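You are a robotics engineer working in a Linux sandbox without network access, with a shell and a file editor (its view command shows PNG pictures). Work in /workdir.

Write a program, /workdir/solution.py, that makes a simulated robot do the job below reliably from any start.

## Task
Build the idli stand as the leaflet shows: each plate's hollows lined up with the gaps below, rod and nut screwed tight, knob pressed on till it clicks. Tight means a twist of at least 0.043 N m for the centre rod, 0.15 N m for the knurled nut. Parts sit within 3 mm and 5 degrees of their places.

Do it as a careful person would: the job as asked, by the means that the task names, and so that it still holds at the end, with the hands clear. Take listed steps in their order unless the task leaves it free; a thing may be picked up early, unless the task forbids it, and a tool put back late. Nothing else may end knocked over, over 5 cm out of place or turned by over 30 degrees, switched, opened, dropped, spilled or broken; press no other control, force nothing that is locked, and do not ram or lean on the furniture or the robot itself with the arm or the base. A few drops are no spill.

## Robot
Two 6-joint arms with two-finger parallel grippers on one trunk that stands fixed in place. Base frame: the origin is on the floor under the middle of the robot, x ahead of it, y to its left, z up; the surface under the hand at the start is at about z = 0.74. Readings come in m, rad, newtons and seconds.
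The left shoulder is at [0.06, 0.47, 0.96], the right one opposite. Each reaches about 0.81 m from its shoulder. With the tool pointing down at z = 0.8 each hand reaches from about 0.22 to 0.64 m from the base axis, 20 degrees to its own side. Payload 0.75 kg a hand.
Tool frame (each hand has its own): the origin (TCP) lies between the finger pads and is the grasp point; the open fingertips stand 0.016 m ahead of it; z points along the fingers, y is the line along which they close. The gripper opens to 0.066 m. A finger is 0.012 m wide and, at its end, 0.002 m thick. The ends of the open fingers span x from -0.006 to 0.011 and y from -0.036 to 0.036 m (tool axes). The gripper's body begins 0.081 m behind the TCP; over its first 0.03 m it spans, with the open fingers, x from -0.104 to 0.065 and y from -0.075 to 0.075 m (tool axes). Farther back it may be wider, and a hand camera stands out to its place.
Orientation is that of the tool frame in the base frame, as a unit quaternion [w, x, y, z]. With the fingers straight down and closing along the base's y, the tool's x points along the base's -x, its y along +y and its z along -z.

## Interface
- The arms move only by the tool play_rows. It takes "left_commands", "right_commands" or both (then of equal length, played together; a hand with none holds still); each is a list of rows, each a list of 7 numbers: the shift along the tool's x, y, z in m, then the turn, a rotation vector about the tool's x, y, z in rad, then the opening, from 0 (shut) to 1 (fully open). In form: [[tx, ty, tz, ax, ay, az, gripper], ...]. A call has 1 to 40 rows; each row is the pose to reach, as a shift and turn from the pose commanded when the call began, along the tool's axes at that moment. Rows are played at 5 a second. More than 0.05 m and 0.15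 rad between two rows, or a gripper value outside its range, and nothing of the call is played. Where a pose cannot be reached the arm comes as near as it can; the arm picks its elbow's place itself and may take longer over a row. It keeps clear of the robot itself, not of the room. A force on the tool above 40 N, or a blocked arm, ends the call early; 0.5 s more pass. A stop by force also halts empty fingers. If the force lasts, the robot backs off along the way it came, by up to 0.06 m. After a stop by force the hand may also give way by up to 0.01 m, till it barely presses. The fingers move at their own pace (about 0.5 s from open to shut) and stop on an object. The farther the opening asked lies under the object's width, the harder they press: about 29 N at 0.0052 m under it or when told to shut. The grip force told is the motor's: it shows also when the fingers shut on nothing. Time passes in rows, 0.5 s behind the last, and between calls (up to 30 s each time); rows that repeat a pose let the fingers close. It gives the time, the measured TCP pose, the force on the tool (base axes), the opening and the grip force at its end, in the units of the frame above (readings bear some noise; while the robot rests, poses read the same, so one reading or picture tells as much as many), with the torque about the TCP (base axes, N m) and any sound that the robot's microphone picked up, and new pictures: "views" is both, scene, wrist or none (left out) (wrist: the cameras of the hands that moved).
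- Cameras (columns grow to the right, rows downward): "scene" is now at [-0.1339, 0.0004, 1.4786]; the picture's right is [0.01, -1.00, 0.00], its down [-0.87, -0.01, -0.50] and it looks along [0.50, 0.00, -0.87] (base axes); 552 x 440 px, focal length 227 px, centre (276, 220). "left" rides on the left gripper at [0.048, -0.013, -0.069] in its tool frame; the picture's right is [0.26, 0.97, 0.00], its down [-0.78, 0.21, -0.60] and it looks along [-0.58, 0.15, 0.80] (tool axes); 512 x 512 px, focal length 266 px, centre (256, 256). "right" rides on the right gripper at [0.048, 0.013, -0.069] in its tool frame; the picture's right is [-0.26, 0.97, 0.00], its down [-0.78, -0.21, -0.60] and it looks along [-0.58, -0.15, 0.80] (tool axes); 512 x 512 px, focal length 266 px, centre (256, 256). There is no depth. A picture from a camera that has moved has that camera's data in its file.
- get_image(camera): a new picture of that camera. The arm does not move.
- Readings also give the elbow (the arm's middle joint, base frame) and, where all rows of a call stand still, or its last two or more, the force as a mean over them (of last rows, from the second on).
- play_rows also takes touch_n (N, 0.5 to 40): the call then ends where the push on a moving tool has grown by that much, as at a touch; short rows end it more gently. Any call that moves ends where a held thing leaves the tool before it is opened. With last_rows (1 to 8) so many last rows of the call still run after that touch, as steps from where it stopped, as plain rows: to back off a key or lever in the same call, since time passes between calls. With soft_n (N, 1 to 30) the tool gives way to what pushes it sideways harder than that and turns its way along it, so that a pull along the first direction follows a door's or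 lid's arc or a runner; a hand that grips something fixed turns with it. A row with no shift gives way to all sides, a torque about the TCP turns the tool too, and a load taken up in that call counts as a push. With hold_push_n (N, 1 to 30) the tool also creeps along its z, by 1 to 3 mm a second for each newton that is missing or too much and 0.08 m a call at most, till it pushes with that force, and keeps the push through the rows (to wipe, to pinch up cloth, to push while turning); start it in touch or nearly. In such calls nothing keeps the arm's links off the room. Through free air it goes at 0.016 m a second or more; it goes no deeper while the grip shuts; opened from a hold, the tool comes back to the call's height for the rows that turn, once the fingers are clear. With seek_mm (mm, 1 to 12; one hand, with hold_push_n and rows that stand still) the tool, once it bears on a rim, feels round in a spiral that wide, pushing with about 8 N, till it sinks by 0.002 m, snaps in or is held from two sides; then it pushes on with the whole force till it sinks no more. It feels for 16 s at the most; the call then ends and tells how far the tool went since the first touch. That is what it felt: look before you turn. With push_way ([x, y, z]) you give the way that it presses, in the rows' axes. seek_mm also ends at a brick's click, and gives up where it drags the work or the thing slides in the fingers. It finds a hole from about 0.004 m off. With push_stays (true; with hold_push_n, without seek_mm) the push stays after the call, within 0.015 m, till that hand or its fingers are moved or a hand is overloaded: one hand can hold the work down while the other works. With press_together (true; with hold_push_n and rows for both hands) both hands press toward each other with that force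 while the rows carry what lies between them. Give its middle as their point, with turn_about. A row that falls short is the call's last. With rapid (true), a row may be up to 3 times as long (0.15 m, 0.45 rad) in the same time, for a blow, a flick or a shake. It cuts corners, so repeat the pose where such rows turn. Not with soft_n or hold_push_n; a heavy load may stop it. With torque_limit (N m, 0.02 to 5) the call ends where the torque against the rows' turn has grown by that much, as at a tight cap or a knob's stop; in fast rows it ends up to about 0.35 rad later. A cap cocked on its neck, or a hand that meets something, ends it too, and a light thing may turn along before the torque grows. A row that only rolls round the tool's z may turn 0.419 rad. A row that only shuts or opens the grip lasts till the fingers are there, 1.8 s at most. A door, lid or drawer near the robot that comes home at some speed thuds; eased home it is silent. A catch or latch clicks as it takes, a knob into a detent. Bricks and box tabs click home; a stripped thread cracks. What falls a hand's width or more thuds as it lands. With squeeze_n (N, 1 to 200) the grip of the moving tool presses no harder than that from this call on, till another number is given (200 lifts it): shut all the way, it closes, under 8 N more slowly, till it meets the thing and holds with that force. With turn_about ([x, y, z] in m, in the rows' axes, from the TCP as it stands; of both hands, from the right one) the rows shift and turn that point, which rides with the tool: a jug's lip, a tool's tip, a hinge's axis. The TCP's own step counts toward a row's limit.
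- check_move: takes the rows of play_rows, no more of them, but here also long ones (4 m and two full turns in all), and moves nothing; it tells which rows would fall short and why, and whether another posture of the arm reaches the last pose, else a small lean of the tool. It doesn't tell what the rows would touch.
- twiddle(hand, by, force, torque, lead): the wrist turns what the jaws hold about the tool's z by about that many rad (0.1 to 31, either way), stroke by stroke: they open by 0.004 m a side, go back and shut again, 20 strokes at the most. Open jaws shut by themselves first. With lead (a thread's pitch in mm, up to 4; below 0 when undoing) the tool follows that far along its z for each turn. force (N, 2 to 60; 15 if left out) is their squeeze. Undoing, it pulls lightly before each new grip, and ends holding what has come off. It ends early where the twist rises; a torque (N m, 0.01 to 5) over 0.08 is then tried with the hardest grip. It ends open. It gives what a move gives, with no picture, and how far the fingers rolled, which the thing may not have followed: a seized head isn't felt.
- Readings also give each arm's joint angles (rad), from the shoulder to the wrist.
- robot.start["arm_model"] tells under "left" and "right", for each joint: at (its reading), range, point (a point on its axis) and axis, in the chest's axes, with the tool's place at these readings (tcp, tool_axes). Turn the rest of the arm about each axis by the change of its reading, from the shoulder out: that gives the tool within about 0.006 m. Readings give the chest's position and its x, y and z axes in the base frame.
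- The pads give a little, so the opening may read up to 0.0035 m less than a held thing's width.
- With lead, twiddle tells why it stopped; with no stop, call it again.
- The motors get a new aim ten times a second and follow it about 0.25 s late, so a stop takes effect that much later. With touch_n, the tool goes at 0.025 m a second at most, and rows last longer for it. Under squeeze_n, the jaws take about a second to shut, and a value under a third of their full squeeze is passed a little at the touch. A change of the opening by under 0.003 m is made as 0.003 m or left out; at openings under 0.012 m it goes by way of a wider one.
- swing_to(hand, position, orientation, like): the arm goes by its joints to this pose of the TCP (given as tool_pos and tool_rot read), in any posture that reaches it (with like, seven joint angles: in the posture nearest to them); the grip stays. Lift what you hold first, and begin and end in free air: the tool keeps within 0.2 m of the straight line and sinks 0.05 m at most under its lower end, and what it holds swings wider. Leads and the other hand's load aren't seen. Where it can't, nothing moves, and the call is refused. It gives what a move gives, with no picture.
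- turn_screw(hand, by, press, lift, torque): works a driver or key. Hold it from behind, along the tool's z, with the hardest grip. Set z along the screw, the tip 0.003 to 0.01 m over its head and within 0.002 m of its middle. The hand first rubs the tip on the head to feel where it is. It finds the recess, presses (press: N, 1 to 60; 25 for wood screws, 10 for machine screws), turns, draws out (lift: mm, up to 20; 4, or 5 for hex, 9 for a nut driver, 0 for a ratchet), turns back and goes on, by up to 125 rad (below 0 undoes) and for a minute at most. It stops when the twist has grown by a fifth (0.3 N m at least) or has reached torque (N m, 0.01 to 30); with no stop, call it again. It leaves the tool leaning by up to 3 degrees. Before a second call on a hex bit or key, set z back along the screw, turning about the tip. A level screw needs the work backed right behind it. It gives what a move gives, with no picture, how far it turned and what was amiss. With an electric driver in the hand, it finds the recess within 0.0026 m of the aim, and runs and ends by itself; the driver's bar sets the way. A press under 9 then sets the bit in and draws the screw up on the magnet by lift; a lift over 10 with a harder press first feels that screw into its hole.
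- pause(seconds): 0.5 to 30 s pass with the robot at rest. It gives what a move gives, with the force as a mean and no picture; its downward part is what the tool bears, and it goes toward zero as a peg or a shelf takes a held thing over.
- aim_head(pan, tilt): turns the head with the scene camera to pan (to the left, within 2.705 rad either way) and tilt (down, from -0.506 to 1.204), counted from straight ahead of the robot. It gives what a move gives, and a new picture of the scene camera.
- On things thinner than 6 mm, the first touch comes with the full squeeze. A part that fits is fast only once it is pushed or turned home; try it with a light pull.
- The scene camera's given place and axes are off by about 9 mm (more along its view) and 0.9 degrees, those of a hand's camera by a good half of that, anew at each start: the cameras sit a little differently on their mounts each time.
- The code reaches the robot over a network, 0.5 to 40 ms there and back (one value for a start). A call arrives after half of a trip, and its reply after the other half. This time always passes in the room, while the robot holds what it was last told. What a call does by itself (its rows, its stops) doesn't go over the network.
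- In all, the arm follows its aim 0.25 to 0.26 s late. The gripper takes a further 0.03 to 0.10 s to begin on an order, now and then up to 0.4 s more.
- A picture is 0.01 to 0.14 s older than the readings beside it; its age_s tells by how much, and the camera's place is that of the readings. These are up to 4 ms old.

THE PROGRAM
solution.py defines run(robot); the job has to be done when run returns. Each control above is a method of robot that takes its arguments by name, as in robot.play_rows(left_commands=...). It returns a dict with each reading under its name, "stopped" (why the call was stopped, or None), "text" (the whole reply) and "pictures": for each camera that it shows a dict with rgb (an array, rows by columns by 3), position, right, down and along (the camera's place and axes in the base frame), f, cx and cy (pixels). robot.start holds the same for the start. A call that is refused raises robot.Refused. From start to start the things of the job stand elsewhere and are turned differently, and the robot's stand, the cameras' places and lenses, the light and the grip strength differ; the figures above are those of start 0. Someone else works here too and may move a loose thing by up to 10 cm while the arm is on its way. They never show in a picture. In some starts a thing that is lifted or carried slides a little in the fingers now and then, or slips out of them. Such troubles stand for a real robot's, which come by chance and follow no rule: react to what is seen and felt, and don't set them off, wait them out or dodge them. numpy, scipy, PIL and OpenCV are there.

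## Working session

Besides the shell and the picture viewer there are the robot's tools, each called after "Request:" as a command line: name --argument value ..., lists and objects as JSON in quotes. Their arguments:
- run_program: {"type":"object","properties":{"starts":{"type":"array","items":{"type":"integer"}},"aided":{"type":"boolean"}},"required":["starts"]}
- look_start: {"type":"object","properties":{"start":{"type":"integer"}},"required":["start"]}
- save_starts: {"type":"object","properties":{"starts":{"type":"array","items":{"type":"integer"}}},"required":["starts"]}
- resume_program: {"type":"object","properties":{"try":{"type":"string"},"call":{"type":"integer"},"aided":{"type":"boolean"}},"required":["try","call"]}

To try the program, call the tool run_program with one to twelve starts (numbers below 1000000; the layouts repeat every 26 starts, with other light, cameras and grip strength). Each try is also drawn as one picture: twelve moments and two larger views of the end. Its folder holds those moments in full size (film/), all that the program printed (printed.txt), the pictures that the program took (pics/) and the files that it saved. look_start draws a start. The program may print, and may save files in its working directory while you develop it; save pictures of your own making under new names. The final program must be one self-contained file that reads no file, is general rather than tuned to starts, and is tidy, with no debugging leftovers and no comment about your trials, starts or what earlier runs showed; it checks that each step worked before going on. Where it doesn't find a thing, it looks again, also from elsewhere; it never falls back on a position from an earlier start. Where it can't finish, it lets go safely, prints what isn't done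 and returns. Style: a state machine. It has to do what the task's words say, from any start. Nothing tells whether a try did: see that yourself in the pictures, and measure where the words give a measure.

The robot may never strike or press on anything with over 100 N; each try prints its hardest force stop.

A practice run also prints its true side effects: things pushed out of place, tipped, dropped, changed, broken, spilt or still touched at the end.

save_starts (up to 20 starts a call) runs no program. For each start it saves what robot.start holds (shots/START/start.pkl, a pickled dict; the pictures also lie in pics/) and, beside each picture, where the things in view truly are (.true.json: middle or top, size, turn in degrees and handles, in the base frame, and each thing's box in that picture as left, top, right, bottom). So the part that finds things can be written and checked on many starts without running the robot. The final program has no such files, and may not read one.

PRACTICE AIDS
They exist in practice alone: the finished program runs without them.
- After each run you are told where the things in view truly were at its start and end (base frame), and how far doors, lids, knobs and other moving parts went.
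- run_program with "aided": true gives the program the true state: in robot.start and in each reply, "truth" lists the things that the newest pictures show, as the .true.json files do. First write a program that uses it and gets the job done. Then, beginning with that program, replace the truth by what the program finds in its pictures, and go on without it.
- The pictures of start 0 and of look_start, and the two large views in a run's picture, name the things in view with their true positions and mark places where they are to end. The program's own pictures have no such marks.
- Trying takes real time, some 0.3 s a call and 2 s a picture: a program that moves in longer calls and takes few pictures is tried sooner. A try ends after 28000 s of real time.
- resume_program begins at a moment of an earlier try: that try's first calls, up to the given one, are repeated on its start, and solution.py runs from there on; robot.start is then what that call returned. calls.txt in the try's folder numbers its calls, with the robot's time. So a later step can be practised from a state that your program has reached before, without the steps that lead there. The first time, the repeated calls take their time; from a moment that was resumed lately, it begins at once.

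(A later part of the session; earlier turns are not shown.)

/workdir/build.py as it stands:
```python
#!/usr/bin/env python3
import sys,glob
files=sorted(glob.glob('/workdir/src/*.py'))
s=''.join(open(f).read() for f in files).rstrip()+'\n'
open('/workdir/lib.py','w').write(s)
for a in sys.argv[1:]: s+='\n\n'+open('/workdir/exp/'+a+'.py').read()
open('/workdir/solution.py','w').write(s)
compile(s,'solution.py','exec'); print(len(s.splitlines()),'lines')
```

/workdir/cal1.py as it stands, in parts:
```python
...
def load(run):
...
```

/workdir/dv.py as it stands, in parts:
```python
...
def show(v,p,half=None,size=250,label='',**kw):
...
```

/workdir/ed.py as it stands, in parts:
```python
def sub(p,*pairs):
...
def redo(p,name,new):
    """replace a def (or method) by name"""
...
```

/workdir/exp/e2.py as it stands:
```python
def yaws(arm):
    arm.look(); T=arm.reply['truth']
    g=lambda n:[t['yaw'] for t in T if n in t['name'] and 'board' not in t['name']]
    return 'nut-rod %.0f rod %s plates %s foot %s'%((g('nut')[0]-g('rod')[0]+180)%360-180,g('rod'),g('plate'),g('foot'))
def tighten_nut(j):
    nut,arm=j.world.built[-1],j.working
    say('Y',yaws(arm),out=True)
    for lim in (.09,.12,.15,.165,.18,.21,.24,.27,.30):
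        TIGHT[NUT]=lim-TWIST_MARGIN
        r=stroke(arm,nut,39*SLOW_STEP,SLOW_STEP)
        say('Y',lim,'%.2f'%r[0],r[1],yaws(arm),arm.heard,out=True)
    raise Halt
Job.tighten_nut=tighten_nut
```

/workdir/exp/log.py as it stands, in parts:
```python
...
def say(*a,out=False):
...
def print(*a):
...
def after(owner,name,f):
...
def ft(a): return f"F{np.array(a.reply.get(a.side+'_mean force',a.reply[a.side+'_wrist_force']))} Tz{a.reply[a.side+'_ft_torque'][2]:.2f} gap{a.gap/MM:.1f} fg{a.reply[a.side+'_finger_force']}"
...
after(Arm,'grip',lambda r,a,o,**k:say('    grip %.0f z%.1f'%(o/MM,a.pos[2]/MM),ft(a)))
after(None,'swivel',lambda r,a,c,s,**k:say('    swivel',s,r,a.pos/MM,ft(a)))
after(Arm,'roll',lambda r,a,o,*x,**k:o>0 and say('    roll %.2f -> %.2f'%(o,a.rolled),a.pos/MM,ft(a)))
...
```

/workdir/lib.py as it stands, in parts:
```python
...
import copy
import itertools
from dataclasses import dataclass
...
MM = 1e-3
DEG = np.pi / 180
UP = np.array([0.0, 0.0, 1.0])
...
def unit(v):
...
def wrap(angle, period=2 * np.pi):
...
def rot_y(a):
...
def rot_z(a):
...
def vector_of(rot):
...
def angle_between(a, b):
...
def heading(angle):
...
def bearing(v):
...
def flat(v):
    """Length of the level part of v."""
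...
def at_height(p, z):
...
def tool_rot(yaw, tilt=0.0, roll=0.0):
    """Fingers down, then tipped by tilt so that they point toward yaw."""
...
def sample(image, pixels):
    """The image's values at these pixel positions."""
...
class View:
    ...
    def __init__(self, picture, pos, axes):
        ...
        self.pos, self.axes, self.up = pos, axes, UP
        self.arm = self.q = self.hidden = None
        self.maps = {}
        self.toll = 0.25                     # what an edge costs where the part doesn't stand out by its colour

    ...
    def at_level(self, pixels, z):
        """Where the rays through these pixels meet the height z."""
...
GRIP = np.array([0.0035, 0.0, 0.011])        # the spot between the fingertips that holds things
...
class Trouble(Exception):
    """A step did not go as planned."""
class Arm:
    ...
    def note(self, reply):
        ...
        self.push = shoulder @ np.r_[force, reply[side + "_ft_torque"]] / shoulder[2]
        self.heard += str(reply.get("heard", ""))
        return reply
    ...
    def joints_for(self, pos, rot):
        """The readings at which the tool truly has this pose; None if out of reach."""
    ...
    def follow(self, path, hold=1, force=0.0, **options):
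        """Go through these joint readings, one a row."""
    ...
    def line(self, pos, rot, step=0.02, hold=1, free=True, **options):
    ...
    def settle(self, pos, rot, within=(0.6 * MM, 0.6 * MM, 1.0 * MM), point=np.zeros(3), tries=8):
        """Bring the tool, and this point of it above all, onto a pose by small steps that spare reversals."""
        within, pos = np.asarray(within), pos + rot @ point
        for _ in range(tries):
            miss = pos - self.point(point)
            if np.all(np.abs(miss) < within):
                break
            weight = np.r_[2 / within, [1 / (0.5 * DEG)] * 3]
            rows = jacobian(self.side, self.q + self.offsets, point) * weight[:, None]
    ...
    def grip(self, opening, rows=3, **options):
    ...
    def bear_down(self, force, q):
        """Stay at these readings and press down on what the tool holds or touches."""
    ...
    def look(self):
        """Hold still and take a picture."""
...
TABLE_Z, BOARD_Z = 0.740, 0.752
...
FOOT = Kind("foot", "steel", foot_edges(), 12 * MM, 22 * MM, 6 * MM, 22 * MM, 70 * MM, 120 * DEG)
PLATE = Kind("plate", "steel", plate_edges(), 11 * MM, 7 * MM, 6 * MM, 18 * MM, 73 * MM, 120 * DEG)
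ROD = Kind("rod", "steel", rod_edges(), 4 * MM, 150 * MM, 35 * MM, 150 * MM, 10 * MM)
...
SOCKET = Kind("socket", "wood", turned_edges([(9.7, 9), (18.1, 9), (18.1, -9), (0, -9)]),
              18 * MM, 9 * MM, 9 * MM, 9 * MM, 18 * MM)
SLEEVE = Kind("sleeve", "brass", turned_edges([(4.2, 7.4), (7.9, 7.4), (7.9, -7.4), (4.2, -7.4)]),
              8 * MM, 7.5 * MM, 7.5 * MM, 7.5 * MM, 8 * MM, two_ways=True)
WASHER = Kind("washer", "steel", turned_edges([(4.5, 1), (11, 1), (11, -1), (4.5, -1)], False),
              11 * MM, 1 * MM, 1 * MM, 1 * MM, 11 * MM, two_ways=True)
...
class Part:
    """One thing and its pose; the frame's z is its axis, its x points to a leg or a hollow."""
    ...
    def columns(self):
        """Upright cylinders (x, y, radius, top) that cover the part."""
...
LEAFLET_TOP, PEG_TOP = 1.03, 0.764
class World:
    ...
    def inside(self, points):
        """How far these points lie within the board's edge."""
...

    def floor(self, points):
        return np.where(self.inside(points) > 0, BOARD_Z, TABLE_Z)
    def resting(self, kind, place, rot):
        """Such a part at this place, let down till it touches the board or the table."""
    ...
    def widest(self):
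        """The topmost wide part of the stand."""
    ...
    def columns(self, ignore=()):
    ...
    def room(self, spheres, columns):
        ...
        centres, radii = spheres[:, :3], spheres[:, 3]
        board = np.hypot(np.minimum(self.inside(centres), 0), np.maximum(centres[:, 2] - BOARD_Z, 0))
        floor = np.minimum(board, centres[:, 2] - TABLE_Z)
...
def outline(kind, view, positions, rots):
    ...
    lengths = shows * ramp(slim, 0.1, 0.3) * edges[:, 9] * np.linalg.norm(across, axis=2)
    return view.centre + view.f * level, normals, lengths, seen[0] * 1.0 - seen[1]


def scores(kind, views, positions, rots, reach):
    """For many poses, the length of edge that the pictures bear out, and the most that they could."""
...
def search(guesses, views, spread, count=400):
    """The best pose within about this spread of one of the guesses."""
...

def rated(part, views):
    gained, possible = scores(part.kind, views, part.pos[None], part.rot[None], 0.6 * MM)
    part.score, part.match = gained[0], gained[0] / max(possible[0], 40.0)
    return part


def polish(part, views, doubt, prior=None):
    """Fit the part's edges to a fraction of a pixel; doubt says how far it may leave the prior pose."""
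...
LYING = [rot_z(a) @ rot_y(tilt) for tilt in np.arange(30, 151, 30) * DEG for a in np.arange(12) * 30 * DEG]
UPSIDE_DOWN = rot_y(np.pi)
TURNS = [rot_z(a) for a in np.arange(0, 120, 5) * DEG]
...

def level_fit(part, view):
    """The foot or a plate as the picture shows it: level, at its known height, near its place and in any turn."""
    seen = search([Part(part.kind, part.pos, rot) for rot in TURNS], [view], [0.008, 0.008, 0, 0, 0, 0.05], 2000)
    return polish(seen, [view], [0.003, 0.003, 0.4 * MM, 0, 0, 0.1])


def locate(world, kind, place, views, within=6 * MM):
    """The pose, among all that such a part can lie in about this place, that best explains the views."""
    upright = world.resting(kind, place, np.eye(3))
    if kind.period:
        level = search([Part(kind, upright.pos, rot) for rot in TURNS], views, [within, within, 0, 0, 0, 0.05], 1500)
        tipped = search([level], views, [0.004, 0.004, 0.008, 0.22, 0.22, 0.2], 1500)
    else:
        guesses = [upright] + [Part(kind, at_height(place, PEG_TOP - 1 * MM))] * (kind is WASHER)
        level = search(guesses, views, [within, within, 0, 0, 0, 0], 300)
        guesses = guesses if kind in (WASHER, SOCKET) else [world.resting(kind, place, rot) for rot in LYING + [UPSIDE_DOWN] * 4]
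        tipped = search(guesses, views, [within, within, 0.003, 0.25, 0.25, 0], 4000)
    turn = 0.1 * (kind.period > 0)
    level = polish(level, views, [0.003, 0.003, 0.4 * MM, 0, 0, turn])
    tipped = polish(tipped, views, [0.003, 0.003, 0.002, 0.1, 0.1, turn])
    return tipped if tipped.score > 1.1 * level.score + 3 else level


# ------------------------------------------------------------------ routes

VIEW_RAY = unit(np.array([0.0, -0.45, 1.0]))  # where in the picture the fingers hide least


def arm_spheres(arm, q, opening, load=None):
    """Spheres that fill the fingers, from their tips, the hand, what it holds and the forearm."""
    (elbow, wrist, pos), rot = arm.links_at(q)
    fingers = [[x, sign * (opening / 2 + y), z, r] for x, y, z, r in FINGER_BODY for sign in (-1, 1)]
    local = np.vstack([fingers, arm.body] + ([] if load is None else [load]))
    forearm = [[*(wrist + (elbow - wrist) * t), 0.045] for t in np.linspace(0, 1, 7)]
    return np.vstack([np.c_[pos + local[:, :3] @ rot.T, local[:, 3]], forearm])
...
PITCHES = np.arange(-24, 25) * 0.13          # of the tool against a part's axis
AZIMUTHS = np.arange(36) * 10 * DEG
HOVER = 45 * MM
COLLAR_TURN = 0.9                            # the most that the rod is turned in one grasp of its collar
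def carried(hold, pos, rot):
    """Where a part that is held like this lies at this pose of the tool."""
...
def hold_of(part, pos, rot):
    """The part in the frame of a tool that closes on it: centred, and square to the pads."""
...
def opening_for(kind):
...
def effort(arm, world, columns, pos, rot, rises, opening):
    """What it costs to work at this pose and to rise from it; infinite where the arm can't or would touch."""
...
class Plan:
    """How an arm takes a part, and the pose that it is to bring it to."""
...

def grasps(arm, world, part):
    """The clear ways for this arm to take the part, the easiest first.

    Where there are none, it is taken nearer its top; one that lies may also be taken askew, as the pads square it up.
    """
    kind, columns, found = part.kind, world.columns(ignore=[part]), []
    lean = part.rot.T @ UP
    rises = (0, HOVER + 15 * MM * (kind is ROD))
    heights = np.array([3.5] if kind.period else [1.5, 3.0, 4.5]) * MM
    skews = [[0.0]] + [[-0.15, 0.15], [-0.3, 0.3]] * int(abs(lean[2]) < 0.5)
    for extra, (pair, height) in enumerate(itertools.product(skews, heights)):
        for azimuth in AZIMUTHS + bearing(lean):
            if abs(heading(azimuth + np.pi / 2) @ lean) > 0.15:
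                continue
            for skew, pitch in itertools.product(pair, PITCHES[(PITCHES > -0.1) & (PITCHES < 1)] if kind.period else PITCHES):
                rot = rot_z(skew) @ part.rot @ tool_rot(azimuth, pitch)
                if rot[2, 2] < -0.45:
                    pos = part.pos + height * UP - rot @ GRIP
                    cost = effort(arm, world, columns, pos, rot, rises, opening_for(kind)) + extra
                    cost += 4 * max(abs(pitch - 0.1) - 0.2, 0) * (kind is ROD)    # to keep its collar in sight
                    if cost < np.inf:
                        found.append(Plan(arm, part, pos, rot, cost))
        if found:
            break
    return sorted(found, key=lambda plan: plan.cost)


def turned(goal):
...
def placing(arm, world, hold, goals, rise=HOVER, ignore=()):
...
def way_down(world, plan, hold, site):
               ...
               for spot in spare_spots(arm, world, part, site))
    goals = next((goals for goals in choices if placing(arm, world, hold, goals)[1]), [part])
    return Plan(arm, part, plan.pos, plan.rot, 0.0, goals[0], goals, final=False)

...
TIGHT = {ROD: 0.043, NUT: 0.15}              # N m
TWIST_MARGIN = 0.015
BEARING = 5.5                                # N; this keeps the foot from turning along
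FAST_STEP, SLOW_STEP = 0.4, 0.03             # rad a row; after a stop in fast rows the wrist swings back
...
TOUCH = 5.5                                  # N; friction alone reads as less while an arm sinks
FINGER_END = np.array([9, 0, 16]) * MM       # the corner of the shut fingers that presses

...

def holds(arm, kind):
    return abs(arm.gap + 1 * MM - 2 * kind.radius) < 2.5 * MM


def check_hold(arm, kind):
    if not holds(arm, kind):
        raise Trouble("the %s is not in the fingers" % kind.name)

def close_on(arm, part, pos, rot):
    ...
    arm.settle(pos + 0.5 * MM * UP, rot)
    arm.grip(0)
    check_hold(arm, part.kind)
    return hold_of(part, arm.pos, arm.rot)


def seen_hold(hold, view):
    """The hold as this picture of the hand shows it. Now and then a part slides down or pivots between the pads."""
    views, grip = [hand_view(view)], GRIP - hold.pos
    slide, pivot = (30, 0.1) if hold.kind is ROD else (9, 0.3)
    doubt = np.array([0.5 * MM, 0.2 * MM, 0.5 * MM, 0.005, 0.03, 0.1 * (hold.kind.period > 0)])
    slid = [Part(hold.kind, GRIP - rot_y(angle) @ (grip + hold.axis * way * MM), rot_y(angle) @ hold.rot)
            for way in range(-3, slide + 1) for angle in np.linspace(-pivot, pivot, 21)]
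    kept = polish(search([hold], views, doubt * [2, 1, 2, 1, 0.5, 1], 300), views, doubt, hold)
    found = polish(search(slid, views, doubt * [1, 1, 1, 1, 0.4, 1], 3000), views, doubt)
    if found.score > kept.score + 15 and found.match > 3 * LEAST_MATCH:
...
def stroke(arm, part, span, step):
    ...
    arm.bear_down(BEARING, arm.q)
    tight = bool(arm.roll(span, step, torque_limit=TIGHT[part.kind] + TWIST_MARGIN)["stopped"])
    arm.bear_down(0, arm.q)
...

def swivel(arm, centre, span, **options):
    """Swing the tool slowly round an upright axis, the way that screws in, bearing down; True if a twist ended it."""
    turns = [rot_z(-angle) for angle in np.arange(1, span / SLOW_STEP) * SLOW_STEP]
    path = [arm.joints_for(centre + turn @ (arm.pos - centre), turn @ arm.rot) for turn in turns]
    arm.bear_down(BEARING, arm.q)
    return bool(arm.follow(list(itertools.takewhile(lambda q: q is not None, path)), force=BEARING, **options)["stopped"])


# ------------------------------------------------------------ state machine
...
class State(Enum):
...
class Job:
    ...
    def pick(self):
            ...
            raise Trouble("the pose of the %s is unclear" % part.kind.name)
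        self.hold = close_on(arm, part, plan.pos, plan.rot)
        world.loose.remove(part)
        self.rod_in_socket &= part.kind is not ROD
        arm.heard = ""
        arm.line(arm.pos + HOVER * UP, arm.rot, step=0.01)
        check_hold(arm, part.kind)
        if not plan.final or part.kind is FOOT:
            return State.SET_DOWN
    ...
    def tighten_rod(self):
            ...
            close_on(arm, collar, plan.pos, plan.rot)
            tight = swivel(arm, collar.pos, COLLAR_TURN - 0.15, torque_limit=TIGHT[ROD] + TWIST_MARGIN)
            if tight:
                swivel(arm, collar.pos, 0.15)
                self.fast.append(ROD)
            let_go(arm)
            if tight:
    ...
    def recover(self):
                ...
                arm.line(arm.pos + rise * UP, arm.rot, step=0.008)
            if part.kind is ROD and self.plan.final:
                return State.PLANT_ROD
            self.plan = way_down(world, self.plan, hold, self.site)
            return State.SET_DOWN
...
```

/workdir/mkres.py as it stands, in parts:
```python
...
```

Request:
resume_program --try "046_start20" --call 882 --aided true

```text
start 20: the program ran to its end; ended at 1667 s after 90 calls; force stops 0; side effects: none; picture: runs/050_start20/film.png
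truly, at the start (base frame, m): three-legged stand foot middle [0.539, -0.122, 0.766], turned 90.0 degrees; idli plate middle [0.62, 0.251, 0.764], turned -80.0 degrees; spacer sleeve middle [0.476, 0.053, 0.759], turned 74.0 degrees; idli plate middle [0.448, 0.245, 0.764], turned -15.0 degrees; spacer sleeve middle [0.357, -0.054, 0.748], turned -89.0 degrees; idli plate middle [0.61, 0.076, 0.764], turned -50.0 degrees; spacer sleeve middle [0.647, -0.316, 0.759], turned -19.0 degrees; idli plate middle [0.676, -0.453, 0.764], turned 174.0 degrees; spacer sleeve middle [0.455, -0.177, 0.759], turned -180.0 degrees; idli plate middle [0.422, -0.449, 0.764], turned -92.0 degrees; spacer sleeve middle [0.604, -0.212, 0.759], turned 19.0 degrees; wide washer middle [0.537, -0.235, 0.763], turned -90.0 degrees; centre rod middle [0.435, 0.025, 0.845], turned -90.0 degrees; knurled nut middle [0.433, -0.032, 0.758], turned 53.0 degrees; black lifting knob middle [0.666, -0.177, 0.765], turned 61.0 degrees; green work board middle [0.536, -0.1, 0.755], turned -90.0 degrees
truly, at the end (base frame, m): three-legged stand foot middle [0.431, -0.15, 0.766], turned 91.0 degrees; idli plate middle [0.418, -0.151, 0.875], turned 149.0 degrees; spacer sleeve middle [0.418, -0.151, 0.866], turned -22.0 degrees; idli plate middle [0.419, -0.151, 0.847], turned 90.0 degrees; spacer sleeve middle [0.419, -0.15, 0.838], turned -175.0 degrees; idli plate middle [0.418, -0.151, 0.903], turned -32.0 degrees; spacer sleeve middle [0.418, -0.151, 0.922], turned 48.0 degrees; idli plate middle [0.418, -0.151, 0.791], turned -149.0 degrees; spacer sleeve middle [0.419, -0.151, 0.894], turned 15.0 degrees; idli plate middle [0.419, -0.151, 0.819], turned 150.0 degrees; centre rod middle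 [0.418, -0.151, 0.865], turned -96.0 degrees; knurled nut middle [0.418, -0.151, 0.938], turned 58.0 degrees; green work board middle [0.536, -0.1, 0.755], turned -90.0 degrees
Y nut-rod -160 rod [-96.0] plates [149.0, 91.0, -31.0, -149.0, 150.0] foot [91.0]
Y 0.09 0.03 True nut-rod -162 rod [-96.0] plates [150.0, 91.0, -30.0, -149.0, 150.0] foot [91.0] 
Y 0.12 0.13 True nut-rod -170 rod [-95.0] plates [150.0, 92.0, -29.0, -148.0, 151.0] foot [91.0] 
Y 0.15 0.10 True nut-rod -175 rod [-96.0] plates [149.0, 91.0, -31.0, -149.0, 150.0] foot [91.0] 
Y 0.165 0.14 True nut-rod -180 rod [-96.0] plates [150.0, 91.0, -30.0, -149.0, 150.0] foot [91.0] 
Y 0.18 0.16 True nut-rod 179 rod [-96.0] plates [149.0, 91.0, -31.0, -149.0, 150.0] foot [91.0] 
Y 0.21 0.28 True nut-rod 172 rod [-95.0] plates [151.0, 92.0, -30.0, -147.0, 151.0] foot [92.0] 
Y 0.24 0.33 True nut-rod 170 rod [-96.0] plates [149.0, 91.0, -31.0, -148.0, 150.0] foot [92.0] 
Y 0.27 0.61 True nut-rod 160 rod [-96.0] plates [149.0, 91.0, -31.0, -149.0, 150.0] foot [92.0] 
Y 0.3 0.15 True nut-rod 154 rod [-96.0] plates [149.0, 90.0, -32.0, -149.0, 150.0] foot [91.0] 
END built 14 calls 972 pics 10 clock 1667 cpu 1 mem 100
```

```bash
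cd /workdir && sed -i 's/(.09,.12,.15,.165,.18,.21,.24,.27,.30)/(.06,.09,.12,.15,.18,.21,.24,.27,.30,.33)/' exp/e2.py && ./mkres.py 046_start13 866 && ./build.py log res e2 && python3 - <<'E'
import pickle
for R in ('046_start13','046_start20'):
  D=pickle.load(open('/workdir/runs/%s/log.pkl'%R,'rb'))
  for e in D['views'][-8:]:
    T=e['truth']; print(R,e['state'],[(t['name'][-4:],t['yaw']) for t in T if t['centre'][2]>.85 and 'plate' not in t['name'] and 'sleeve' not in t['name']])
print([t for t in T if 'nut' in t['name'] or 'rod' in t['name']])
E
```

```text
/workdir/runs/046_start13/log.pkl 866 tighten_nut
2201 lines
046_start13 pick [(' rod', -95.0)]
046_start13 thread [('sher', -139.0), (' rod', -95.0), (' nut', 176.0)]
046_start13 inspect [(' rod', -94.0), (' nut', 177.0)]
046_start13 inspect [(' rod', -102.0), (' nut', 129.0)]
046_start13 pick [(' rod', -102.0), (' nut', 129.0)]
046_start13 pick [(' rod', -102.0), (' nut', 129.0)]
046_start13 thread [('sher', -149.0), (' rod', -102.0), (' nut', 129.0), ('knob', -14.0)]
046_start13 inspect [(' rod', -102.0), (' nut', 129.0), ('knob', -14.0)]
046_start20 pick [(' rod', -96.0)]
046_start20 thread [('sher', 8.0), (' rod', -96.0), (' nut', 99.0)]
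046_start20 inspect [(' rod', -96.0), (' nut', 99.0)]
046_start20 inspect [(' rod', -96.0), (' nut', 86.0)]
046_start20 pick [(' rod', -96.0), (' nut', 86.0), ('flet', -92.0)]
046_start20 pick [(' rod', -96.0), (' nut', 86.0), ('flet', -92.0)]
046_start20 thread [(' rod', -96.0), (' nut', 86.0), ('knob', 73.0)]
046_start20 inspect [(' rod', -96.0), (' nut', 86.0), ('knob', 73.0)]
[{'name': 'centre rod', 'centre': [0.42, -0.151, 0.865], 'size': [0.019, 0.019, 0.185], 'yaw': -96.0, 'tilt': 0, 'foot_top_z': [0.772, 0.957]}, {'name': 'knurled nut', 'centre': [0.42, -0.151, 0.938], 'size': [0.028, 0.028, 0.012], 'yaw': 86.0, 'tilt': 0, 'foot_top_z': [0.932, 0.944]}]
```

Request:
resume_program --try "046_start13" --call 866 --aided true

```text
start 13: the program ran to its end; ended at 1699 s after 103 calls; force stops 0; side effects: none; picture: runs/051_start13/film.png
truly, at the start (base frame, m): three-legged stand foot middle [0.571, 0.066, 0.766], turned 177.0 degrees; idli plate middle [0.581, 0.45, 0.764], turned -80.0 degrees; spacer sleeve middle [0.311, 0.16, 0.747], turned 148.0 degrees; idli plate middle [0.409, 0.445, 0.764], turned -15.0 degrees; spacer sleeve middle [0.329, 0.269, 0.759], turned -44.0 degrees; idli plate middle [0.57, 0.275, 0.764], turned -50.0 degrees; spacer sleeve middle [0.342, 0.219, 0.759], turned 90.0 degrees; idli plate middle [0.661, -0.246, 0.761], turned 78.0 degrees; spacer sleeve middle [0.455, -0.086, 0.759], turned -71.0 degrees; idli plate middle [0.444, -0.287, 0.764], turned 27.0 degrees; spacer sleeve middle [0.45, -0.027, 0.759], turned 146.0 degrees; wide washer middle [0.495, -0.035, 0.763], turned -90.0 degrees; centre rod middle [0.395, 0.225, 0.845], turned -90.0 degrees; knurled nut middle [0.339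, -0.055, 0.758], turned 169.0 degrees; black lifting knob middle [0.338, 0.08, 0.765], turned 75.0 degrees; green work board middle [0.495, 0.1, 0.755], turned -90.0 degrees
truly, at the end (base frame, m): idli plate middle [0.45, 0.121, 0.819], turned 61.0 degrees; idli plate middle [0.45, 0.12, 0.847], turned 0.0 degrees; idli plate middle [0.449, 0.121, 0.791], turned -117.0 degrees; idli plate middle [0.45, 0.121, 0.903], turned 119.0 degrees; spacer sleeve middle [0.45, 0.121, 0.922], turned -65.0 degrees; idli plate middle [0.45, 0.121, 0.875], turned -179.0 degrees; centre rod middle [0.45, 0.121, 0.865], turned -103.0 degrees; knurled nut middle [0.45, 0.121, 0.938], turned 88.0 degrees; black lifting knob middle [0.338, 0.08, 0.765], turned 75.0 degrees; green work board middle [0.495, 0.1, 0.755], turned -90.0 degrees
Y nut-rod -83 rod [-96.0] plates [68.0, 9.0, -110.0, 129.0, -169.0] foot [-110.0]
Y 0.06 0.08 True nut-rod -83 rod [-96.0] plates [68.0, 9.0, -110.0, 129.0, -170.0] foot [-110.0] 
Y 0.09 0.51 True nut-rod -101 rod [-102.0] plates [62.0, 3.0, -116.0, 123.0, -176.0] foot [-110.0] 
Y 0.12 0.24 True nut-rod -114 rod [-102.0] plates [62.0, 3.0, -116.0, 123.0, -176.0] foot [-110.0] 
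Y 0.15 0.45 True nut-rod -125 rod [-102.0] plates [62.0, 3.0, -116.0, 122.0, -176.0] foot [-110.0] 
Y 0.18 0.30 True nut-rod -141 rod [-102.0] plates [62.0, 2.0, -117.0, 122.0, -177.0] foot [-110.0] 
Y 0.21 0.26 True nut-rod -142 rod [-102.0] plates [62.0, 2.0, -117.0, 121.0, -177.0] foot [-110.0] 
Y 0.24 0.38 True nut-rod -148 rod [-101.0] plates [62.0, 2.0, -116.0, 122.0, -176.0] foot [-110.0] 
Y 0.27 0.54 True nut-rod -155 rod [-102.0] plates [61.0, 1.0, -117.0, 120.0, -178.0] foot [-110.0] 
Y 0.3 0.74 True nut-rod -169 rod [-102.0] plates [61.0, 0.0, -117.0, 120.0, -178.0] foot [-110.0] 
Y 0.33 0.26 True nut-rod -169 rod [-103.0] plates [61.0, 0.0, -117.0, 119.0, -179.0] foot [-110.0] 
END built 14 calls 969 pics 11 clock 1698 cpu 2 mem 101
```

```bash
cd /workdir
cat ed.py; python3 - <<'E'
from ed import *
sub('50','''TWIST_MARGIN = 0.015
''','''TWIST_MARGIN = 1.45                          # the twist is read roughly, so this much more is asked for
''','torque_limit=TIGHT[part.kind] + TWIST_MARGIN','torque_limit=TIGHT[part.kind] * TWIST_MARGIN')
redo('50','swivel','''def swivel(arm, centre, span, **options):
    """Swing the tool slowly round an upright axis, the way that screws in, bearing down; gives the turn."""
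    start, turns = arm.rot, [rot_z(-angle) for angle in np.arange(1, span / SLOW_STEP) * SLOW_STEP]
    path = [arm.joints_for(centre + turn @ (arm.pos - centre), turn @ arm.rot) for turn in turns]
    arm.bear_down(BEARING, arm.q)
    arm.follow(list(itertools.takewhile(lambda q: q is not None, path)), force=BEARING, **options)
    return vector_of(start @ arm.rot.T)[2]
''')
sub('60','''            tight = swivel(arm, collar.pos, COLLAR_TURN - 0.15, torque_limit=TIGHT[ROD] + TWIST_MARGIN)
            if tight:
                swivel(arm, collar.pos, 0.15)
                self.fast.append(ROD)
''','''            spare = COLLAR_TURN - swivel(arm, collar.pos, COLLAR_TURN, torque_limit=TIGHT[ROD] * TWIST_MARGIN)
            tight = spare > COLLAR_TURN / 2
            if tight:
                swivel(arm, collar.pos, spare)
                self.fast.append(ROD)
''')
E
sed -i "s/say('    swivel',s,r,/say('    swivel %.2f %.2f'%(s,r),/" exp/log.py
cat > exp/e1.py <<'E'
STOP=lambda j,s: s=='choose'
def _y(r,a,*x,**k):
    a.look(); T=a.reply['truth']; say('Y %.2f'%r,[(t['name'][-4:],t['yaw'],t['centre']) for t in T if t['name'][-4:] in (' rod','foot')],a.pos/MM,ft(a),a.heard,out=True)
after(None,'swivel',_y)
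E
./mkres.py 046_start13 195 && ./build.py log res e1
```

```text
def sub(p,*pairs):
    import glob
    p=glob.glob('/workdir/src/'+p+'*')[0] if p[0].isdigit() else '/workdir/'+p; s=open(p).read()
    for a,b in zip(pairs[::2],pairs[1::2]):
        assert s.count(a)==1,(a,s.count(a)); s=s.replace(a,b)
    open(p,'w').write(s)
def redo(p,name,new):
    """replace a def (or method) by name"""
    import glob,re
    p=glob.glob('/workdir/src/'+p+'*')[0]; L=open(p).read().split('\n')
    k=[i for i,l in enumerate(L) if re.match(r'\s*def '+name+r'\(',l)]; assert len(k)==1,(name,k); k=k[0]; ind=len(L[k])-len(L[k].lstrip()); e=k+1
    while e<len(L) and (not L[e].strip() or len(L[e])-len(L[e].lstrip())>ind): e+=1
    while not L[e-1].strip(): e-=1
    L[k:e]=new.strip('\n').split('\n') if new else []; open(p,'w').write('\n'.join(L))
/workdir/runs/046_start13/log.pkl 195 tighten_rod
2194 lines
```

Request:
resume_program --try "046_start13" --call 195 --aided true

```text
start 13: the program ran to its end; ended at 461 s after 24 calls; force stops 0; side effects: none; picture: runs/052_start13/film.png
truly, at the start (base frame, m): three-legged stand foot middle [0.571, 0.066, 0.766], turned 177.0 degrees; idli plate middle [0.581, 0.45, 0.764], turned -80.0 degrees; spacer sleeve middle [0.311, 0.16, 0.747], turned 148.0 degrees; idli plate middle [0.409, 0.445, 0.764], turned -15.0 degrees; spacer sleeve middle [0.329, 0.269, 0.759], turned -44.0 degrees; idli plate middle [0.57, 0.275, 0.764], turned -50.0 degrees; spacer sleeve middle [0.342, 0.219, 0.759], turned 90.0 degrees; idli plate middle [0.661, -0.246, 0.761], turned 78.0 degrees; spacer sleeve middle [0.455, -0.086, 0.759], turned -71.0 degrees; idli plate middle [0.444, -0.287, 0.764], turned 27.0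 degrees; spacer sleeve middle [0.45, -0.027, 0.759], turned 146.0 degrees; wide washer middle [0.495, -0.035, 0.763], turned -90.0 degrees; centre rod middle [0.395, 0.225, 0.845], turned -90.0 degrees; knurled nut middle [0.339, -0.055, 0.758], turned 169.0 degrees; black lifting knob middle [0.338, 0.08, 0.765], turned 75.0 degrees; green work board middle [0.495, 0.1, 0.755], turned -90.0 degrees
truly, at the end (base frame, m): three-legged stand foot middle [0.434, 0.127, 0.766], turned -110.0 degrees; idli plate middle [0.581, 0.45, 0.764], turned -80.0 degrees; idli plate middle [0.409, 0.445, 0.764], turned -15.0 degrees; idli plate middle [0.57, 0.275, 0.764], turned -50.0 degrees; idli plate middle [0.663, -0.246, 0.761], turned 78.0 degrees; spacer sleeve middle [0.455, -0.086, 0.759], turned -71.0 degrees; idli plate middle [0.444, -0.287, 0.764], turned 27.0 degrees; spacer sleeve middle [0.45, -0.027, 0.759], turned 146.0 degrees; wide washer middle [0.495, -0.035, 0.763], turned -90.0 degrees; centre rod middle [0.446, 0.123, 0.865], turned -102.0 degrees; knurled nut middle [0.401, -0.112, 0.758], turned 156.0 degrees; black lifting knob middle [0.338, 0.08, 0.765], turned 75.0 degrees; green work board middle [0.495, 0.1, 0.755], turned -90.0 degrees; idli stand leaflet middle [0.867, 0.272, 0.873], turned -82.0 degrees
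Y 0.03 [('foot', -110.0, [0.434, 0.127, 0.766]), (' rod', -88.0, [0.447, 0.123, 0.865])] [448.5 113.9 792.9] F[-1.5  2.  -2. ] Tz0.00 gap17.9 fg28.9 
Y 0.85 [('foot', -110.0, [0.434, 0.127, 0.766]), (' rod', -102.0, [0.446, 0.123, 0.865])] [441.7 121.4 793.1] F[ 1.2 -5.3  3.5] Tz0.33 gap17.9 fg29.1 
END built 2 calls 219 pics 4 clock 461 cpu 5 mem 131
```

```bash
cd /workdir && python3 - <<'E'
from ed import *
redo('37','rated','''def rated(part, views):
    (gained, _), (roughly, possible) = (scores(part.kind, views, part.pos[None], part.rot[None], reach * MM) for reach in (0.6, 1))
    part.score, part.match = gained[0], roughly[0] / max(possible[0], 40.0)
    return part
''')
sub('37','''    return view.centre + view.f * level, normals, lengths, seen[0] * 1.0 - seen[1]
''','''    pixels = view.centre + view.f * level
    if view.board is not None:
        lengths *= 1 - (positions[:, 2:] + rots[:, 2] @ points.T < BOARD_Z - 1 * MM) * sample(view.board, pixels)
    return pixels, normals, lengths, seen[0] * 1.0 - seen[1]
''')
sub('15','''        self.arm = self.q = self.hidden = None
''','''        self.arm = self.q = None
        self.hidden = self.board = None      # the pixels that show the fingers, and the board's top
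''')
sub('20','''            if np.all(np.abs(miss) < within):
                break
''','''            if np.all(np.abs(miss) < within) or self.push > 9 or self.strain > 22:
                break
''','''        self.heard += str''','''        self.strain = np.linalg.norm(force)
        self.heard += str''','''by small steps that spare reversals."""''','''by small steps that spare reversals.

        It gives up where it meets more force than the joints' friction would show.
        """''')
sub('35','''np.minimum(self.inside(centres), 0)''','''np.minimum(self.inside(centres) + 3 * MM, 0)''')
redo('38','level_fit','''def level_fit(part, view):
    """The foot or a plate as the picture shows it: level, at its known height, near its place and in any turn."""
    view.toll = 0.0
    seen = search([Part(part.kind, part.pos, rot) for rot in TURNS], [view], [0.008, 0.008, 0, 0, 0, 0.05], 2000)
    return polish(seen, [view], [0.003, 0.003, 0.4 * MM, 0, 0, 0.1])
''')
redo('38','locate','''def locate(world, kind, place, views, within=6 * MM):
    """The pose, among all that such a part can lie in about this place, that best explains the views.

    A pose that is less usual has to explain them clearly better.
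    """
    for view in views:
        pixels = np.moveaxis(np.indices(view.hidden.shape)[::-1], 0, 2) + 0.5
        view.board = np.float32(world.inside(view.at_level(pixels, BOARD_Z)) > 0)

    def steady(guesses, count):
        found = search(guesses, views, [within, within, 0, 0, 0, turn / 2], count)
        return polish(found, views, [0.003, 0.003, 0.4 * MM, 0, 0, turn])

    def poses(rots):
        return [world.resting(kind, place, rot) for rot in rots]

    turn = 0.1 * (kind.period > 0)
    if kind.period:
        fits = [steady(poses(TURNS), 1500)]
        tipped = search(fits, views, [0.004, 0.004, 0.008, 0.22, 0.22, 0.2], 1500)
    else:
        guesses = poses(TURNS[:1]) + [Part(kind, at_height(place, PEG_TOP - 1 * MM))] * (kind is WASHER)
        fits = [steady(guesses, 300)] + ([steady(poses(ROLLING), 3000)] if kind is SLEEVE else [])
        guesses = guesses if kind in (WASHER, SOCKET) else poses(LYING + [UPSIDE_DOWN] * 4)
        tipped = search(guesses, views, [within, within, 0.003, 0.25, 0.25, 0], 4000)
    fits.append(polish(tipped, views, [0.003, 0.003, 0.002, 0.1, 0.1, turn]))
    return functools.reduce(lambda best, fit: fit if fit.score > 1.1 * best.score + 3 else best, fits)
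''')
sub('38','''UPSIDE_DOWN = ''','''ROLLING = [rot_z(a) @ rot_y(np.pi / 2) for a in np.arange(0, 180, 5) * DEG]
UPSIDE_DOWN = ''')
sub('00','import itertools','import functools\nimport itertools')
E
./build.py && grep -n "PICK\|pic \|saw\|!!" runs/046_start3/log.txt | tail -42 | cut -c1-150
```

```text
2106 lines
685:    pic 218 l
686:    pic 219 l
687:    pic 220 l
688:    pic 221 l
689:    pic 222 l
690:    pic 223 l
691:    pic 224 l
692:    pic 225 l
699:2186s call 1096 PICK built 11
700:    pic 226 r
701:    saw sleeve [ 676.8 -112.7  748.9] y-3 t48@3 m0.26  ERR [0.8 0.3] tt90 z[0.74, 0.755]
702:    pic 227 r
703:    saw sleeve [ 678.4 -112.6  748.6] y1 t146@178 m0.29  ERR [2.4 0.4] tt90 z[0.74, 0.755]
706:2210s call 1102 PICK built 11
707:    pic 228 r
709:    pic 229 r
710:    saw sleeve [ 678.4 -112.1  747.2] y-2 t129@-179 m0.26  ERR [2.4 0.9] tt90 z[0.74, 0.755]
711:    pic 230 r
712:    saw sleeve [ 674.8 -112.5  751.2] y-167 t93@91 m0.45  ERR [-1.2  0.5] tt90 z[0.74, 0.755]
714:  !! c1108 b11 CHOOSE: there is no way to bring the sleeve
717:    pic 231 r
718:    pic 232 r
719:    pic 233 r
720:    pic 234 r
721:    pic 235 r
722:    pic 236 r
723:    pic 237 r
724:    pic 238 r
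725:    pic 239 l
726:    pic 240 l
727:    pic 241 l
728:    pic 242 l
729:    pic 243 l
730:    pic 244 l
731:    pic 245 l
732:    pic 246 l
739:2312s call 1147 PICK built 11
740:    pic 247 r
741:    saw sleeve [ 677.2 -112.9  748.7] y47 t108@-80 m0.25  ERR [1.2 0.1] tt90 z[0.74, 0.755]
742:    pic 248 r
743:    saw sleeve [ 675.6 -112.8  750.1] y-1 t48@1 m0.35  ERR [-0.4  0.2] tt90 z[0.74, 0.755]
747:  !! c1153 b11 Not done: sleeve not put on, washer not put on, nut not put on, knob not put on
```

```bash
cd /workdir && cat dv.py | head -40; cat > t4.py <<'E'
from lv import *
np.set_printoptions(precision=1,suppress=True)
def dsc(p): return f"{p.pos/MM} t{angle_between(p.axis,UP)/DEG:.0f}@{bearing(p.axis)/DEG:.0f} s{p.score:.0f} m{p.match:.2f}"
R=Run('046_start3')
for ns in ([226],[226,227],[228],[228,229],[228,229,230],[247],[247,248]):
    V=[R[n] for n in ns]; w=V[0].job.world
    p=locate(w,SLEEVE,np.array([.677,-.113,.748]),V); print(ns,dsc(p),(V[-1].pos-p.pos)/MM)
E
OMP_NUM_THREADS=1 python3 t4.py
```

```text
exec(open('/workdir/lib.py').read())
import pickle,glob,sys,time
np.set_printoptions(precision=2,suppress=True,linewidth=170)
KN={'foot':FOOT,'rod':ROD,'plate':PLATE,'sleeve':SLEEVE,'washer':WASHER,'nut':NUT,'knob':KNOB}
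import os
def fakearm(side,c):
    a=Arm.__new__(Arm); a.side=side; a.base_error=np.zeros(6); a.note=lambda r:None; a.reply=None; a.opening=a.gap=.066; a.body=np.vstack([[.051,.013*(1 if side=="right" else -1),-.082,.02],HAND_BODY])
    if isinstance(c,dict): a.__dict__.update(c)
    else: a.offsets,a.mount_error,a.mount=c[:3]
    return a
def calof(a): return {k:getattr(a,k) for k in ('offsets','base_error','mount_error','mount','gains')}
def loadv(run,recal=False):
    R=glob.glob('/workdir/runs/'+run+'*/log.pkl')[0][:-7]
    D=pickle.load(open(R+'log.pkl','rb')); out=[]; D['s']=int(R.split('start')[-1][:-1]); D['R']=R
    if os.path.exists(R+'recal.pkl') and not recal: D['cal'],D['board']=pickle.load(open(R+'recal.pkl','rb'))
    D['A']={h:fakearm(h,c) for h,c in D['cal'].items()}
    F=[f for f in sorted(glob.glob(R+'pics/*.png'),key=lambda f:int(f.split('/')[-1].split('_')[0])) if 'scene' not in f and '/000_' not in f]
    for e in D['views']:
        if e['rgb'] is None: e['rgb']=cv2.imread(F[e['n']])[...,::-1].copy(); assert e['side'] in F[e['n']]
        v=View(dict(rgb=e['rgb'],f=e['f'],cx=256,cy=256),e['pos'],e['axes']); v.tag=e['tag']; v.side=e['side']; v.q=e['q']; v.gap=e['gap']; v.e=e; v.arm=D['A'][v.side]; out.append(v)
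    if recal:
        for a in D['A'].values(): a.offsets,a.base_error,a.mount_error=np.zeros((3,6))
        for v in out: v.pos,v.axes=v.arm.camera_at(v.q)
        D['board'],res=calibrate(out[:16],D['board']*[1,1,0]+[.02,-.02,0]); print(run,'miss',round(res,3),D['board']*1e3,*[a.base_error[:5]*1e3 for a in D['A'].values()])
        pickle.dump(({h:calof(a) for h,a in D['A'].items()},D['board']),open(R+'recal.pkl','wb'))
    for v in out:
        if not hasattr(v.arm,'fingers'): v.arm.fingers=finger_mask(v)
        v.pos,v.axes=v.arm.camera_at(v.q); v.hidden=v.arm.fingers; v.tool=v.arm.pose_at(v.q)
    return out,D
def show(v,p,half=None,size=250,label='',**kw):
    px,n,L,st=outline(p.kind,v,p.pos[None],p.rot[None]); px,L,st=px[0],L[0],st[0]
    return crop(v,p.pos,half or p.kind.extent*1.25+.008,size,label or f'{v.tag} {p.match:.2f}',[px[(L>0)&(abs(st)>.5)],px[(L>0)&(abs(st)<=.5)]],**kw)
def rect(v,c,ex,ey,hw,hh,px,grid=5,label=''):
    a=np.arange(-hw,hw,1/px)+.5/px; b=np.arange(-hh,hh,1/px)+.5/px
    X=np.array(c)+(a[None,:,None]*ex-b[:,None,None]*ey)*1e-3
    im=sample(v.rgb,v.project(X)); im=(255*(im/255.)**.7).astype(np.uint8)[...,::-1].copy()
    for i in range(-(hw//grid)*grid,hw,grid):
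        for j in range(-(hh//grid)*grid,hh,grid):
            cv2.circle(im,(int((i+hw)*px),int((j+hh)*px)),1 if (i or j) else 2,(0,0,255) if (i and j) else (0,255,255),-1)
    cv2.putText(im,label,(3,12),0,.45,(0,255,255),1)
[226] [ 675.5 -113.2  747.8] t90@0 s25 m0.61 [-103.3  -50.2   95.3]
[226, 227] [ 676.8 -112.7  746.9] t89@-180 s48 m0.52 [-125.3   35.8  110.4]
[228] [ 674.4 -110.1  747.8] t90@170 s14 m0.35 [-390.1  186.3  299.7]
[228, 229] [ 676.8 -112.6  746.7] t91@180 s40 m0.61 [-101.2  -53.2   97.7]
[228, 229, 230] [ 675.6 -113.1  747.8] t90@0 s52 m0.49 [-125.4    5.9  111.7]
[247] [ 675.7 -113.   747.8] t90@0 s26 m0.60 [-104.   -50.2   97.6]
[247, 248] [ 676.1 -112.7  747.6] t90@-0 s45 m0.53 [-123.6   35.7  110.5]
```

```bash
cd /workdir && cat > reg.py <<'E'
# regression of locate / level_fit on logged pictures: python3 reg.py RUN...
from lv import *
import collections
def tr(p,T):
    T=[t for t in T if p.kind.name in t['name'] and not (p.kind is ROD and 'board' in t['name'])]
    if not T: return None
    def c(t): return np.array(t['centre'])+(.0135*heading((t['yaw']+90)*DEG) if p.kind is FOOT else 0)
    t=min(T,key=lambda t:np.linalg.norm((c(t)-p.pos+[0,0,.006*(p.kind is PLATE)])*[1,1,.5]))
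    return flat(p.pos-c(t))/MM,(wrap(p.yaw/DEG-t['yaw']-(90 if p.kind is PLATE else -90),120) if p.kind.period else 0),t['tilt']
for run in sys.argv[1:]:
    R=Run(run); prev=None
    for n,e in enumerate(R.E):
        if e['state'] not in ('pick','inspect','align','screw','tighten_rod','press'): prev=None; continue
        v=R[n]; j=v.job; w=j.world
        if e['state']=='pick' and (not w.built or not j.plan.final or j.witness is v.arm):
            p=j.plan.part; k=SOCKET if p.kind is ROD else p.kind
            V=[v] if prev is None or k is SOCKET else [prev,v]
            if k is SOCKET and prev is not None: continue
            prev=prev or v
            s=locate(w,k,p.pos,V); m=rated(s,V[-1:]).match; s.kind=p.kind; t=tr(s,e['truth'])
            g=board_grid(w); g=g[(gaps(g,w.columns())>k.extent*.6+.012)&(w.inside(g)>.01)]; g=g[np.argmin(flat(g-p.pos))]
            em=rated(locate(w,k,g,V),V[-1:]).match if len(V)==1 else np.nan
            tilt=angle_between(s.axis,UP)/DEG
            print(run,n,'L',p.kind.name,len(V),'%.2f %.2f'%(m,em),*(('%.1f %.1f %.0f'%t,'%.0f'%tilt) if t else ('nan',)*4),flush=True)
        elif w.built and e['gap']>.035:
            prev=None; wd=w.widest(); s=level_fit(wd,v); t=tr(s,e['truth'])
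            up=level_fit(Part(PLATE,wd.pos+UP*(.028 if wd.kind is PLATE else .023),wd.rot),v).match if n%2 else np.nan
            print(run,n,'S',wd.kind.name,e['state'][:5],'%.2f %.2f'%(s.match,up),*(('%.1f %.1f %.0f'%t,'0') if t else ('nan',)*4),flush=True)
E
(OMP_NUM_THREADS=1 python3 reg.py 046_start3 046_start25 046_start19 046_start1 045_start16 > reg1.txt 2>&1 &) ; (OMP_NUM_THREADS=1 python3 reg.py 046_start20 046_start13 045_start9 045_start7 046_start14 > reg2.txt 2>&1 &); sleep 420; wc -l reg?.txt; tail -2 reg1.txt reg2.txt
```

```text
  205 reg1.txt
  212 reg2.txt
  417 totaltail: option used in invalid context -- 2
```

```bash
cd /workdir && python3 - <<'E'
from ed import *
redo('45','grasps','''def grasps(arm, world, part):
    """The clear ways for this arm to take the part, the easiest first.

    Where there are none, it is taken nearer its top or the pads' edge; one that lies may be taken askew, too.
    """
    kind, columns, found = part.kind, world.columns(ignore=[part]), []
    lean = part.rot.T @ UP
    rises = (0, HOVER + 15 * MM * (kind is ROD))
    off_board = -unit(world.onto_board(part.pos) - part.pos) * 3 * MM
    shifts = np.array([3.5] if kind.period else [1.5, 3.0, 4.5])[:, None] * MM * UP + off_board * (kind.extent < 0.02)
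    skews = [[0.0]] + [[-0.15, 0.15], [-0.3, 0.3]] * int(abs(lean[2]) < 0.5)
    for extra, (pair, shift) in enumerate(itertools.product(skews, shifts)):
        for azimuth in AZIMUTHS + bearing(lean):
            if abs(heading(azimuth + np.pi / 2) @ lean) > 0.15:
                continue
            for skew, pitch in itertools.product(pair, PITCHES[(PITCHES > -0.1) & (PITCHES < 1)] if kind.period else PITCHES):
                rot = rot_z(skew) @ part.rot @ tool_rot(azimuth, pitch)
                if rot[2, 2] < -0.45:
                    pos = part.pos + shift - rot[:, 1] * (rot[:, 1] @ shift) - rot @ GRIP
                    cost = effort(arm, world, columns, pos, rot, rises, opening_for(kind)) + extra
                    cost += 4 * max(abs(pitch - 0.1) - 0.2, 0) * (kind is ROD)    # to keep its collar in sight
                    if cost < np.inf:
                        found.append(Plan(arm, part, pos, rot, cost))
        if found:
            break
    return sorted(found, key=lambda plan: plan.cost)
''')
sub('45','''    off_board = -unit(world.onto_board(part.pos) - part.pos) * 3 * MM
    shifts = np.array([3.5] if kind.period else [1.5, 3.0, 4.5])[:, None] * MM * UP + off_board * (kind.extent < 0.02)
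''','''    beside = not kind.period and -0.02 < world.inside(part.pos) < 0
    shifts = np.array([3.5] if kind.period else [1.5, 3.0, 4.5])[:, None] * MM * UP + beside * 3 * MM * world.outward(part.pos)
''','''    Where there are none, it is taken nearer its top or the pads' edge; one that lies may be taken askew, too.
''','''    Beside the board's edge, the fingers keep a little away from it. Where there is no clear way,
    the part is taken nearer its top; one that lies may also be taken askew, as the pads square it up.
''')
sub('35','''    def floor(self, points):''','''    def outward(self, point):
        """The way out over the board's nearest edge."""
        return min((heading(self.board[2] + a * DEG) for a in (0, 90, 180, 270)), key=lambda way: self.inside(point + way * MM))

    def floor(self, points):''')
sub('45','''    goals = next((goals for goals in choices if placing(arm, world, hold, goals)[1]), [part])
''','''    goals = next((goals for goals in choices if placing(arm, world, hold, goals)[1]), None)
    goals = goals or [Part(part.kind, part.pos, rot_z(a) @ carried(hold, plan.pos, plan.rot).rot) for a in AZIMUTHS]
''')
sub('50','''def holds(arm, kind):
    return abs(arm.gap + 1 * MM - 2 * kind.radius) < 2.5 * MM


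def check_hold(arm, kind):
    if not holds(arm, kind):
''','''def holds(arm, kind, within=2.5 * MM):
    return abs(arm.gap + PAD_GIVE - 2 * kind.radius) < within


def check_hold(arm, kind, **within):
    if not holds(arm, kind, **within):
''','''    arm.grip(0)
    check_hold(arm, part.kind)
    return hold_of(part, arm.pos, arm.rot)
''','''    arm.grip(0)
    check_hold(arm, part.kind, within=1.7 * MM)
    return hold_of(part, arm.pos, arm.rot)


def lift(arm, kind):
    """Raise what the fingers have just closed on, at first only a little, in case it is caught on something."""
    pos, rot = arm.pos, arm.rot
    arm.line(pos + 14 * MM * UP, rot, step=0.005, free=False)
    if arm.pos[2] - pos[2] < 4 * MM:
        raise Trouble("the %s doesn't come free" % kind.name)
    arm.line(pos + HOVER * UP, rot, step=0.01)
''','''FINGER_END = ''','''PAD_GIVE = 1.2 * MM                          # the opening reads this much less than a held part's width
FINGER_END = ''','''    kept = polish(search([hold], views, doubt * [2, 1, 2, 1, 0.5, 1], 300), views, doubt, hold)
''','''    kept = polish(search([hold], views, doubt * [2, 1, 2, 1, 0.5, 4], 500), views, doubt, hold)
''','doubt * [1, 1, 1, 1, 0.4, 1], 3000)','doubt * [1, 1, 1, 1, 0.4, 3], 3000)')
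sub('60','''        self.hold = close_on(arm, part, plan.pos, plan.rot)
        world.loose.remove(part)
        self.rod_in_socket &= part.kind is not ROD
        arm.heard = ""
        arm.line(arm.pos + HOVER * UP, arm.rot, step=0.01)
        check_hold(arm, part.kind)
''','''        hold = close_on(arm, part, plan.pos, plan.rot)
        lift(arm, part.kind)
        world.loose.remove(part)
        self.hold, arm.heard = hold, ""
        self.rod_in_socket &= part.kind is not ROD
        check_hold(arm, part.kind)
''','''            if part.kind is ROD and self.plan.final:
                return State.PLANT_ROD
''','''            if part.kind in (ROD, WASHER) and self.plan.final:      # these are hard to take up from the board
                return State.PLANT_ROD if part.kind is ROD else State.THREAD
''')
E
grep -n "m0.00" runs/04[56]_*/log.txt | grep hold | head; sleep 200; wc -l reg?.txt; pgrep -f reg.py
```

```text
runs/045_start20/log.txt:439:    hold [ 4.3  0.  12.2] by [0. 0. 0.] [0. 0. 0.] m0.00  ERR [ 3.6 -0.6] tt14 z[0.978, 0.987]
runs/045_start7/log.txt:347:    hold [ 7.  -0.  12.9] by [0. 0. 0.] [0. 0. 0.] m0.00  ERR [-3.  -4.2] dy-0 tt1 z[0.96, 0.985]
runs/045_start7/log.txt:377:    hold [ 6.4 -0.1 13.8] by [-0.  -0.1  0.1] [0.1 0.1 0.1] m0.00  ERR [-3.2 -5.1] dy-1 tt0 z[0.967, 0.992]
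runs/045_start8/log.txt:412:    hold [ 4.  -0.  12.9] by [0. 0. 0.] [0. 0. 0.] m0.00  ERR [-1.5  2. ] tt11 z[0.981, 0.988]
runs/046_start1/log.txt:455:    hold [ 7.6 -0.  14.5] by [0. 0. 0.] [0. 0. 0.] m0.00  ERR [-5.   0.5] tt3 z[0.977, 0.992]
runs/046_start1/log.txt:462:    hold [ 7.6 -0.  14.5] by [0. 0. 0.] [0. 0. 0.] m0.00  ERR [-4.9  0.3] tt3 z[0.977, 0.991]
runs/046_start1/log.txt:470:    hold [ 7.6 -0.  14.5] by [0. 0. 0.] [0. 0. 0.] m0.00  ERR [-5.5  0.7] tt3 z[0.975, 0.989]
runs/046_start20/log.txt:440:    hold [ 3.4  0.  12.7] by [0. 0. 0.] [0. 0. 0.] m0.00  ERR [3.6 0.5] tt10 z[0.982, 0.989]
runs/046_start3/log.txt:510:    hold [ 6.5  0.  13.4] by [0. 0. 0.] [0. 0. 0.] m0.00  ERR [-1.1 -2. ] dy13 tt1 z[0.964, 0.991]
  325 reg1.txt
  286 reg2.txt
  611 total
8737
```

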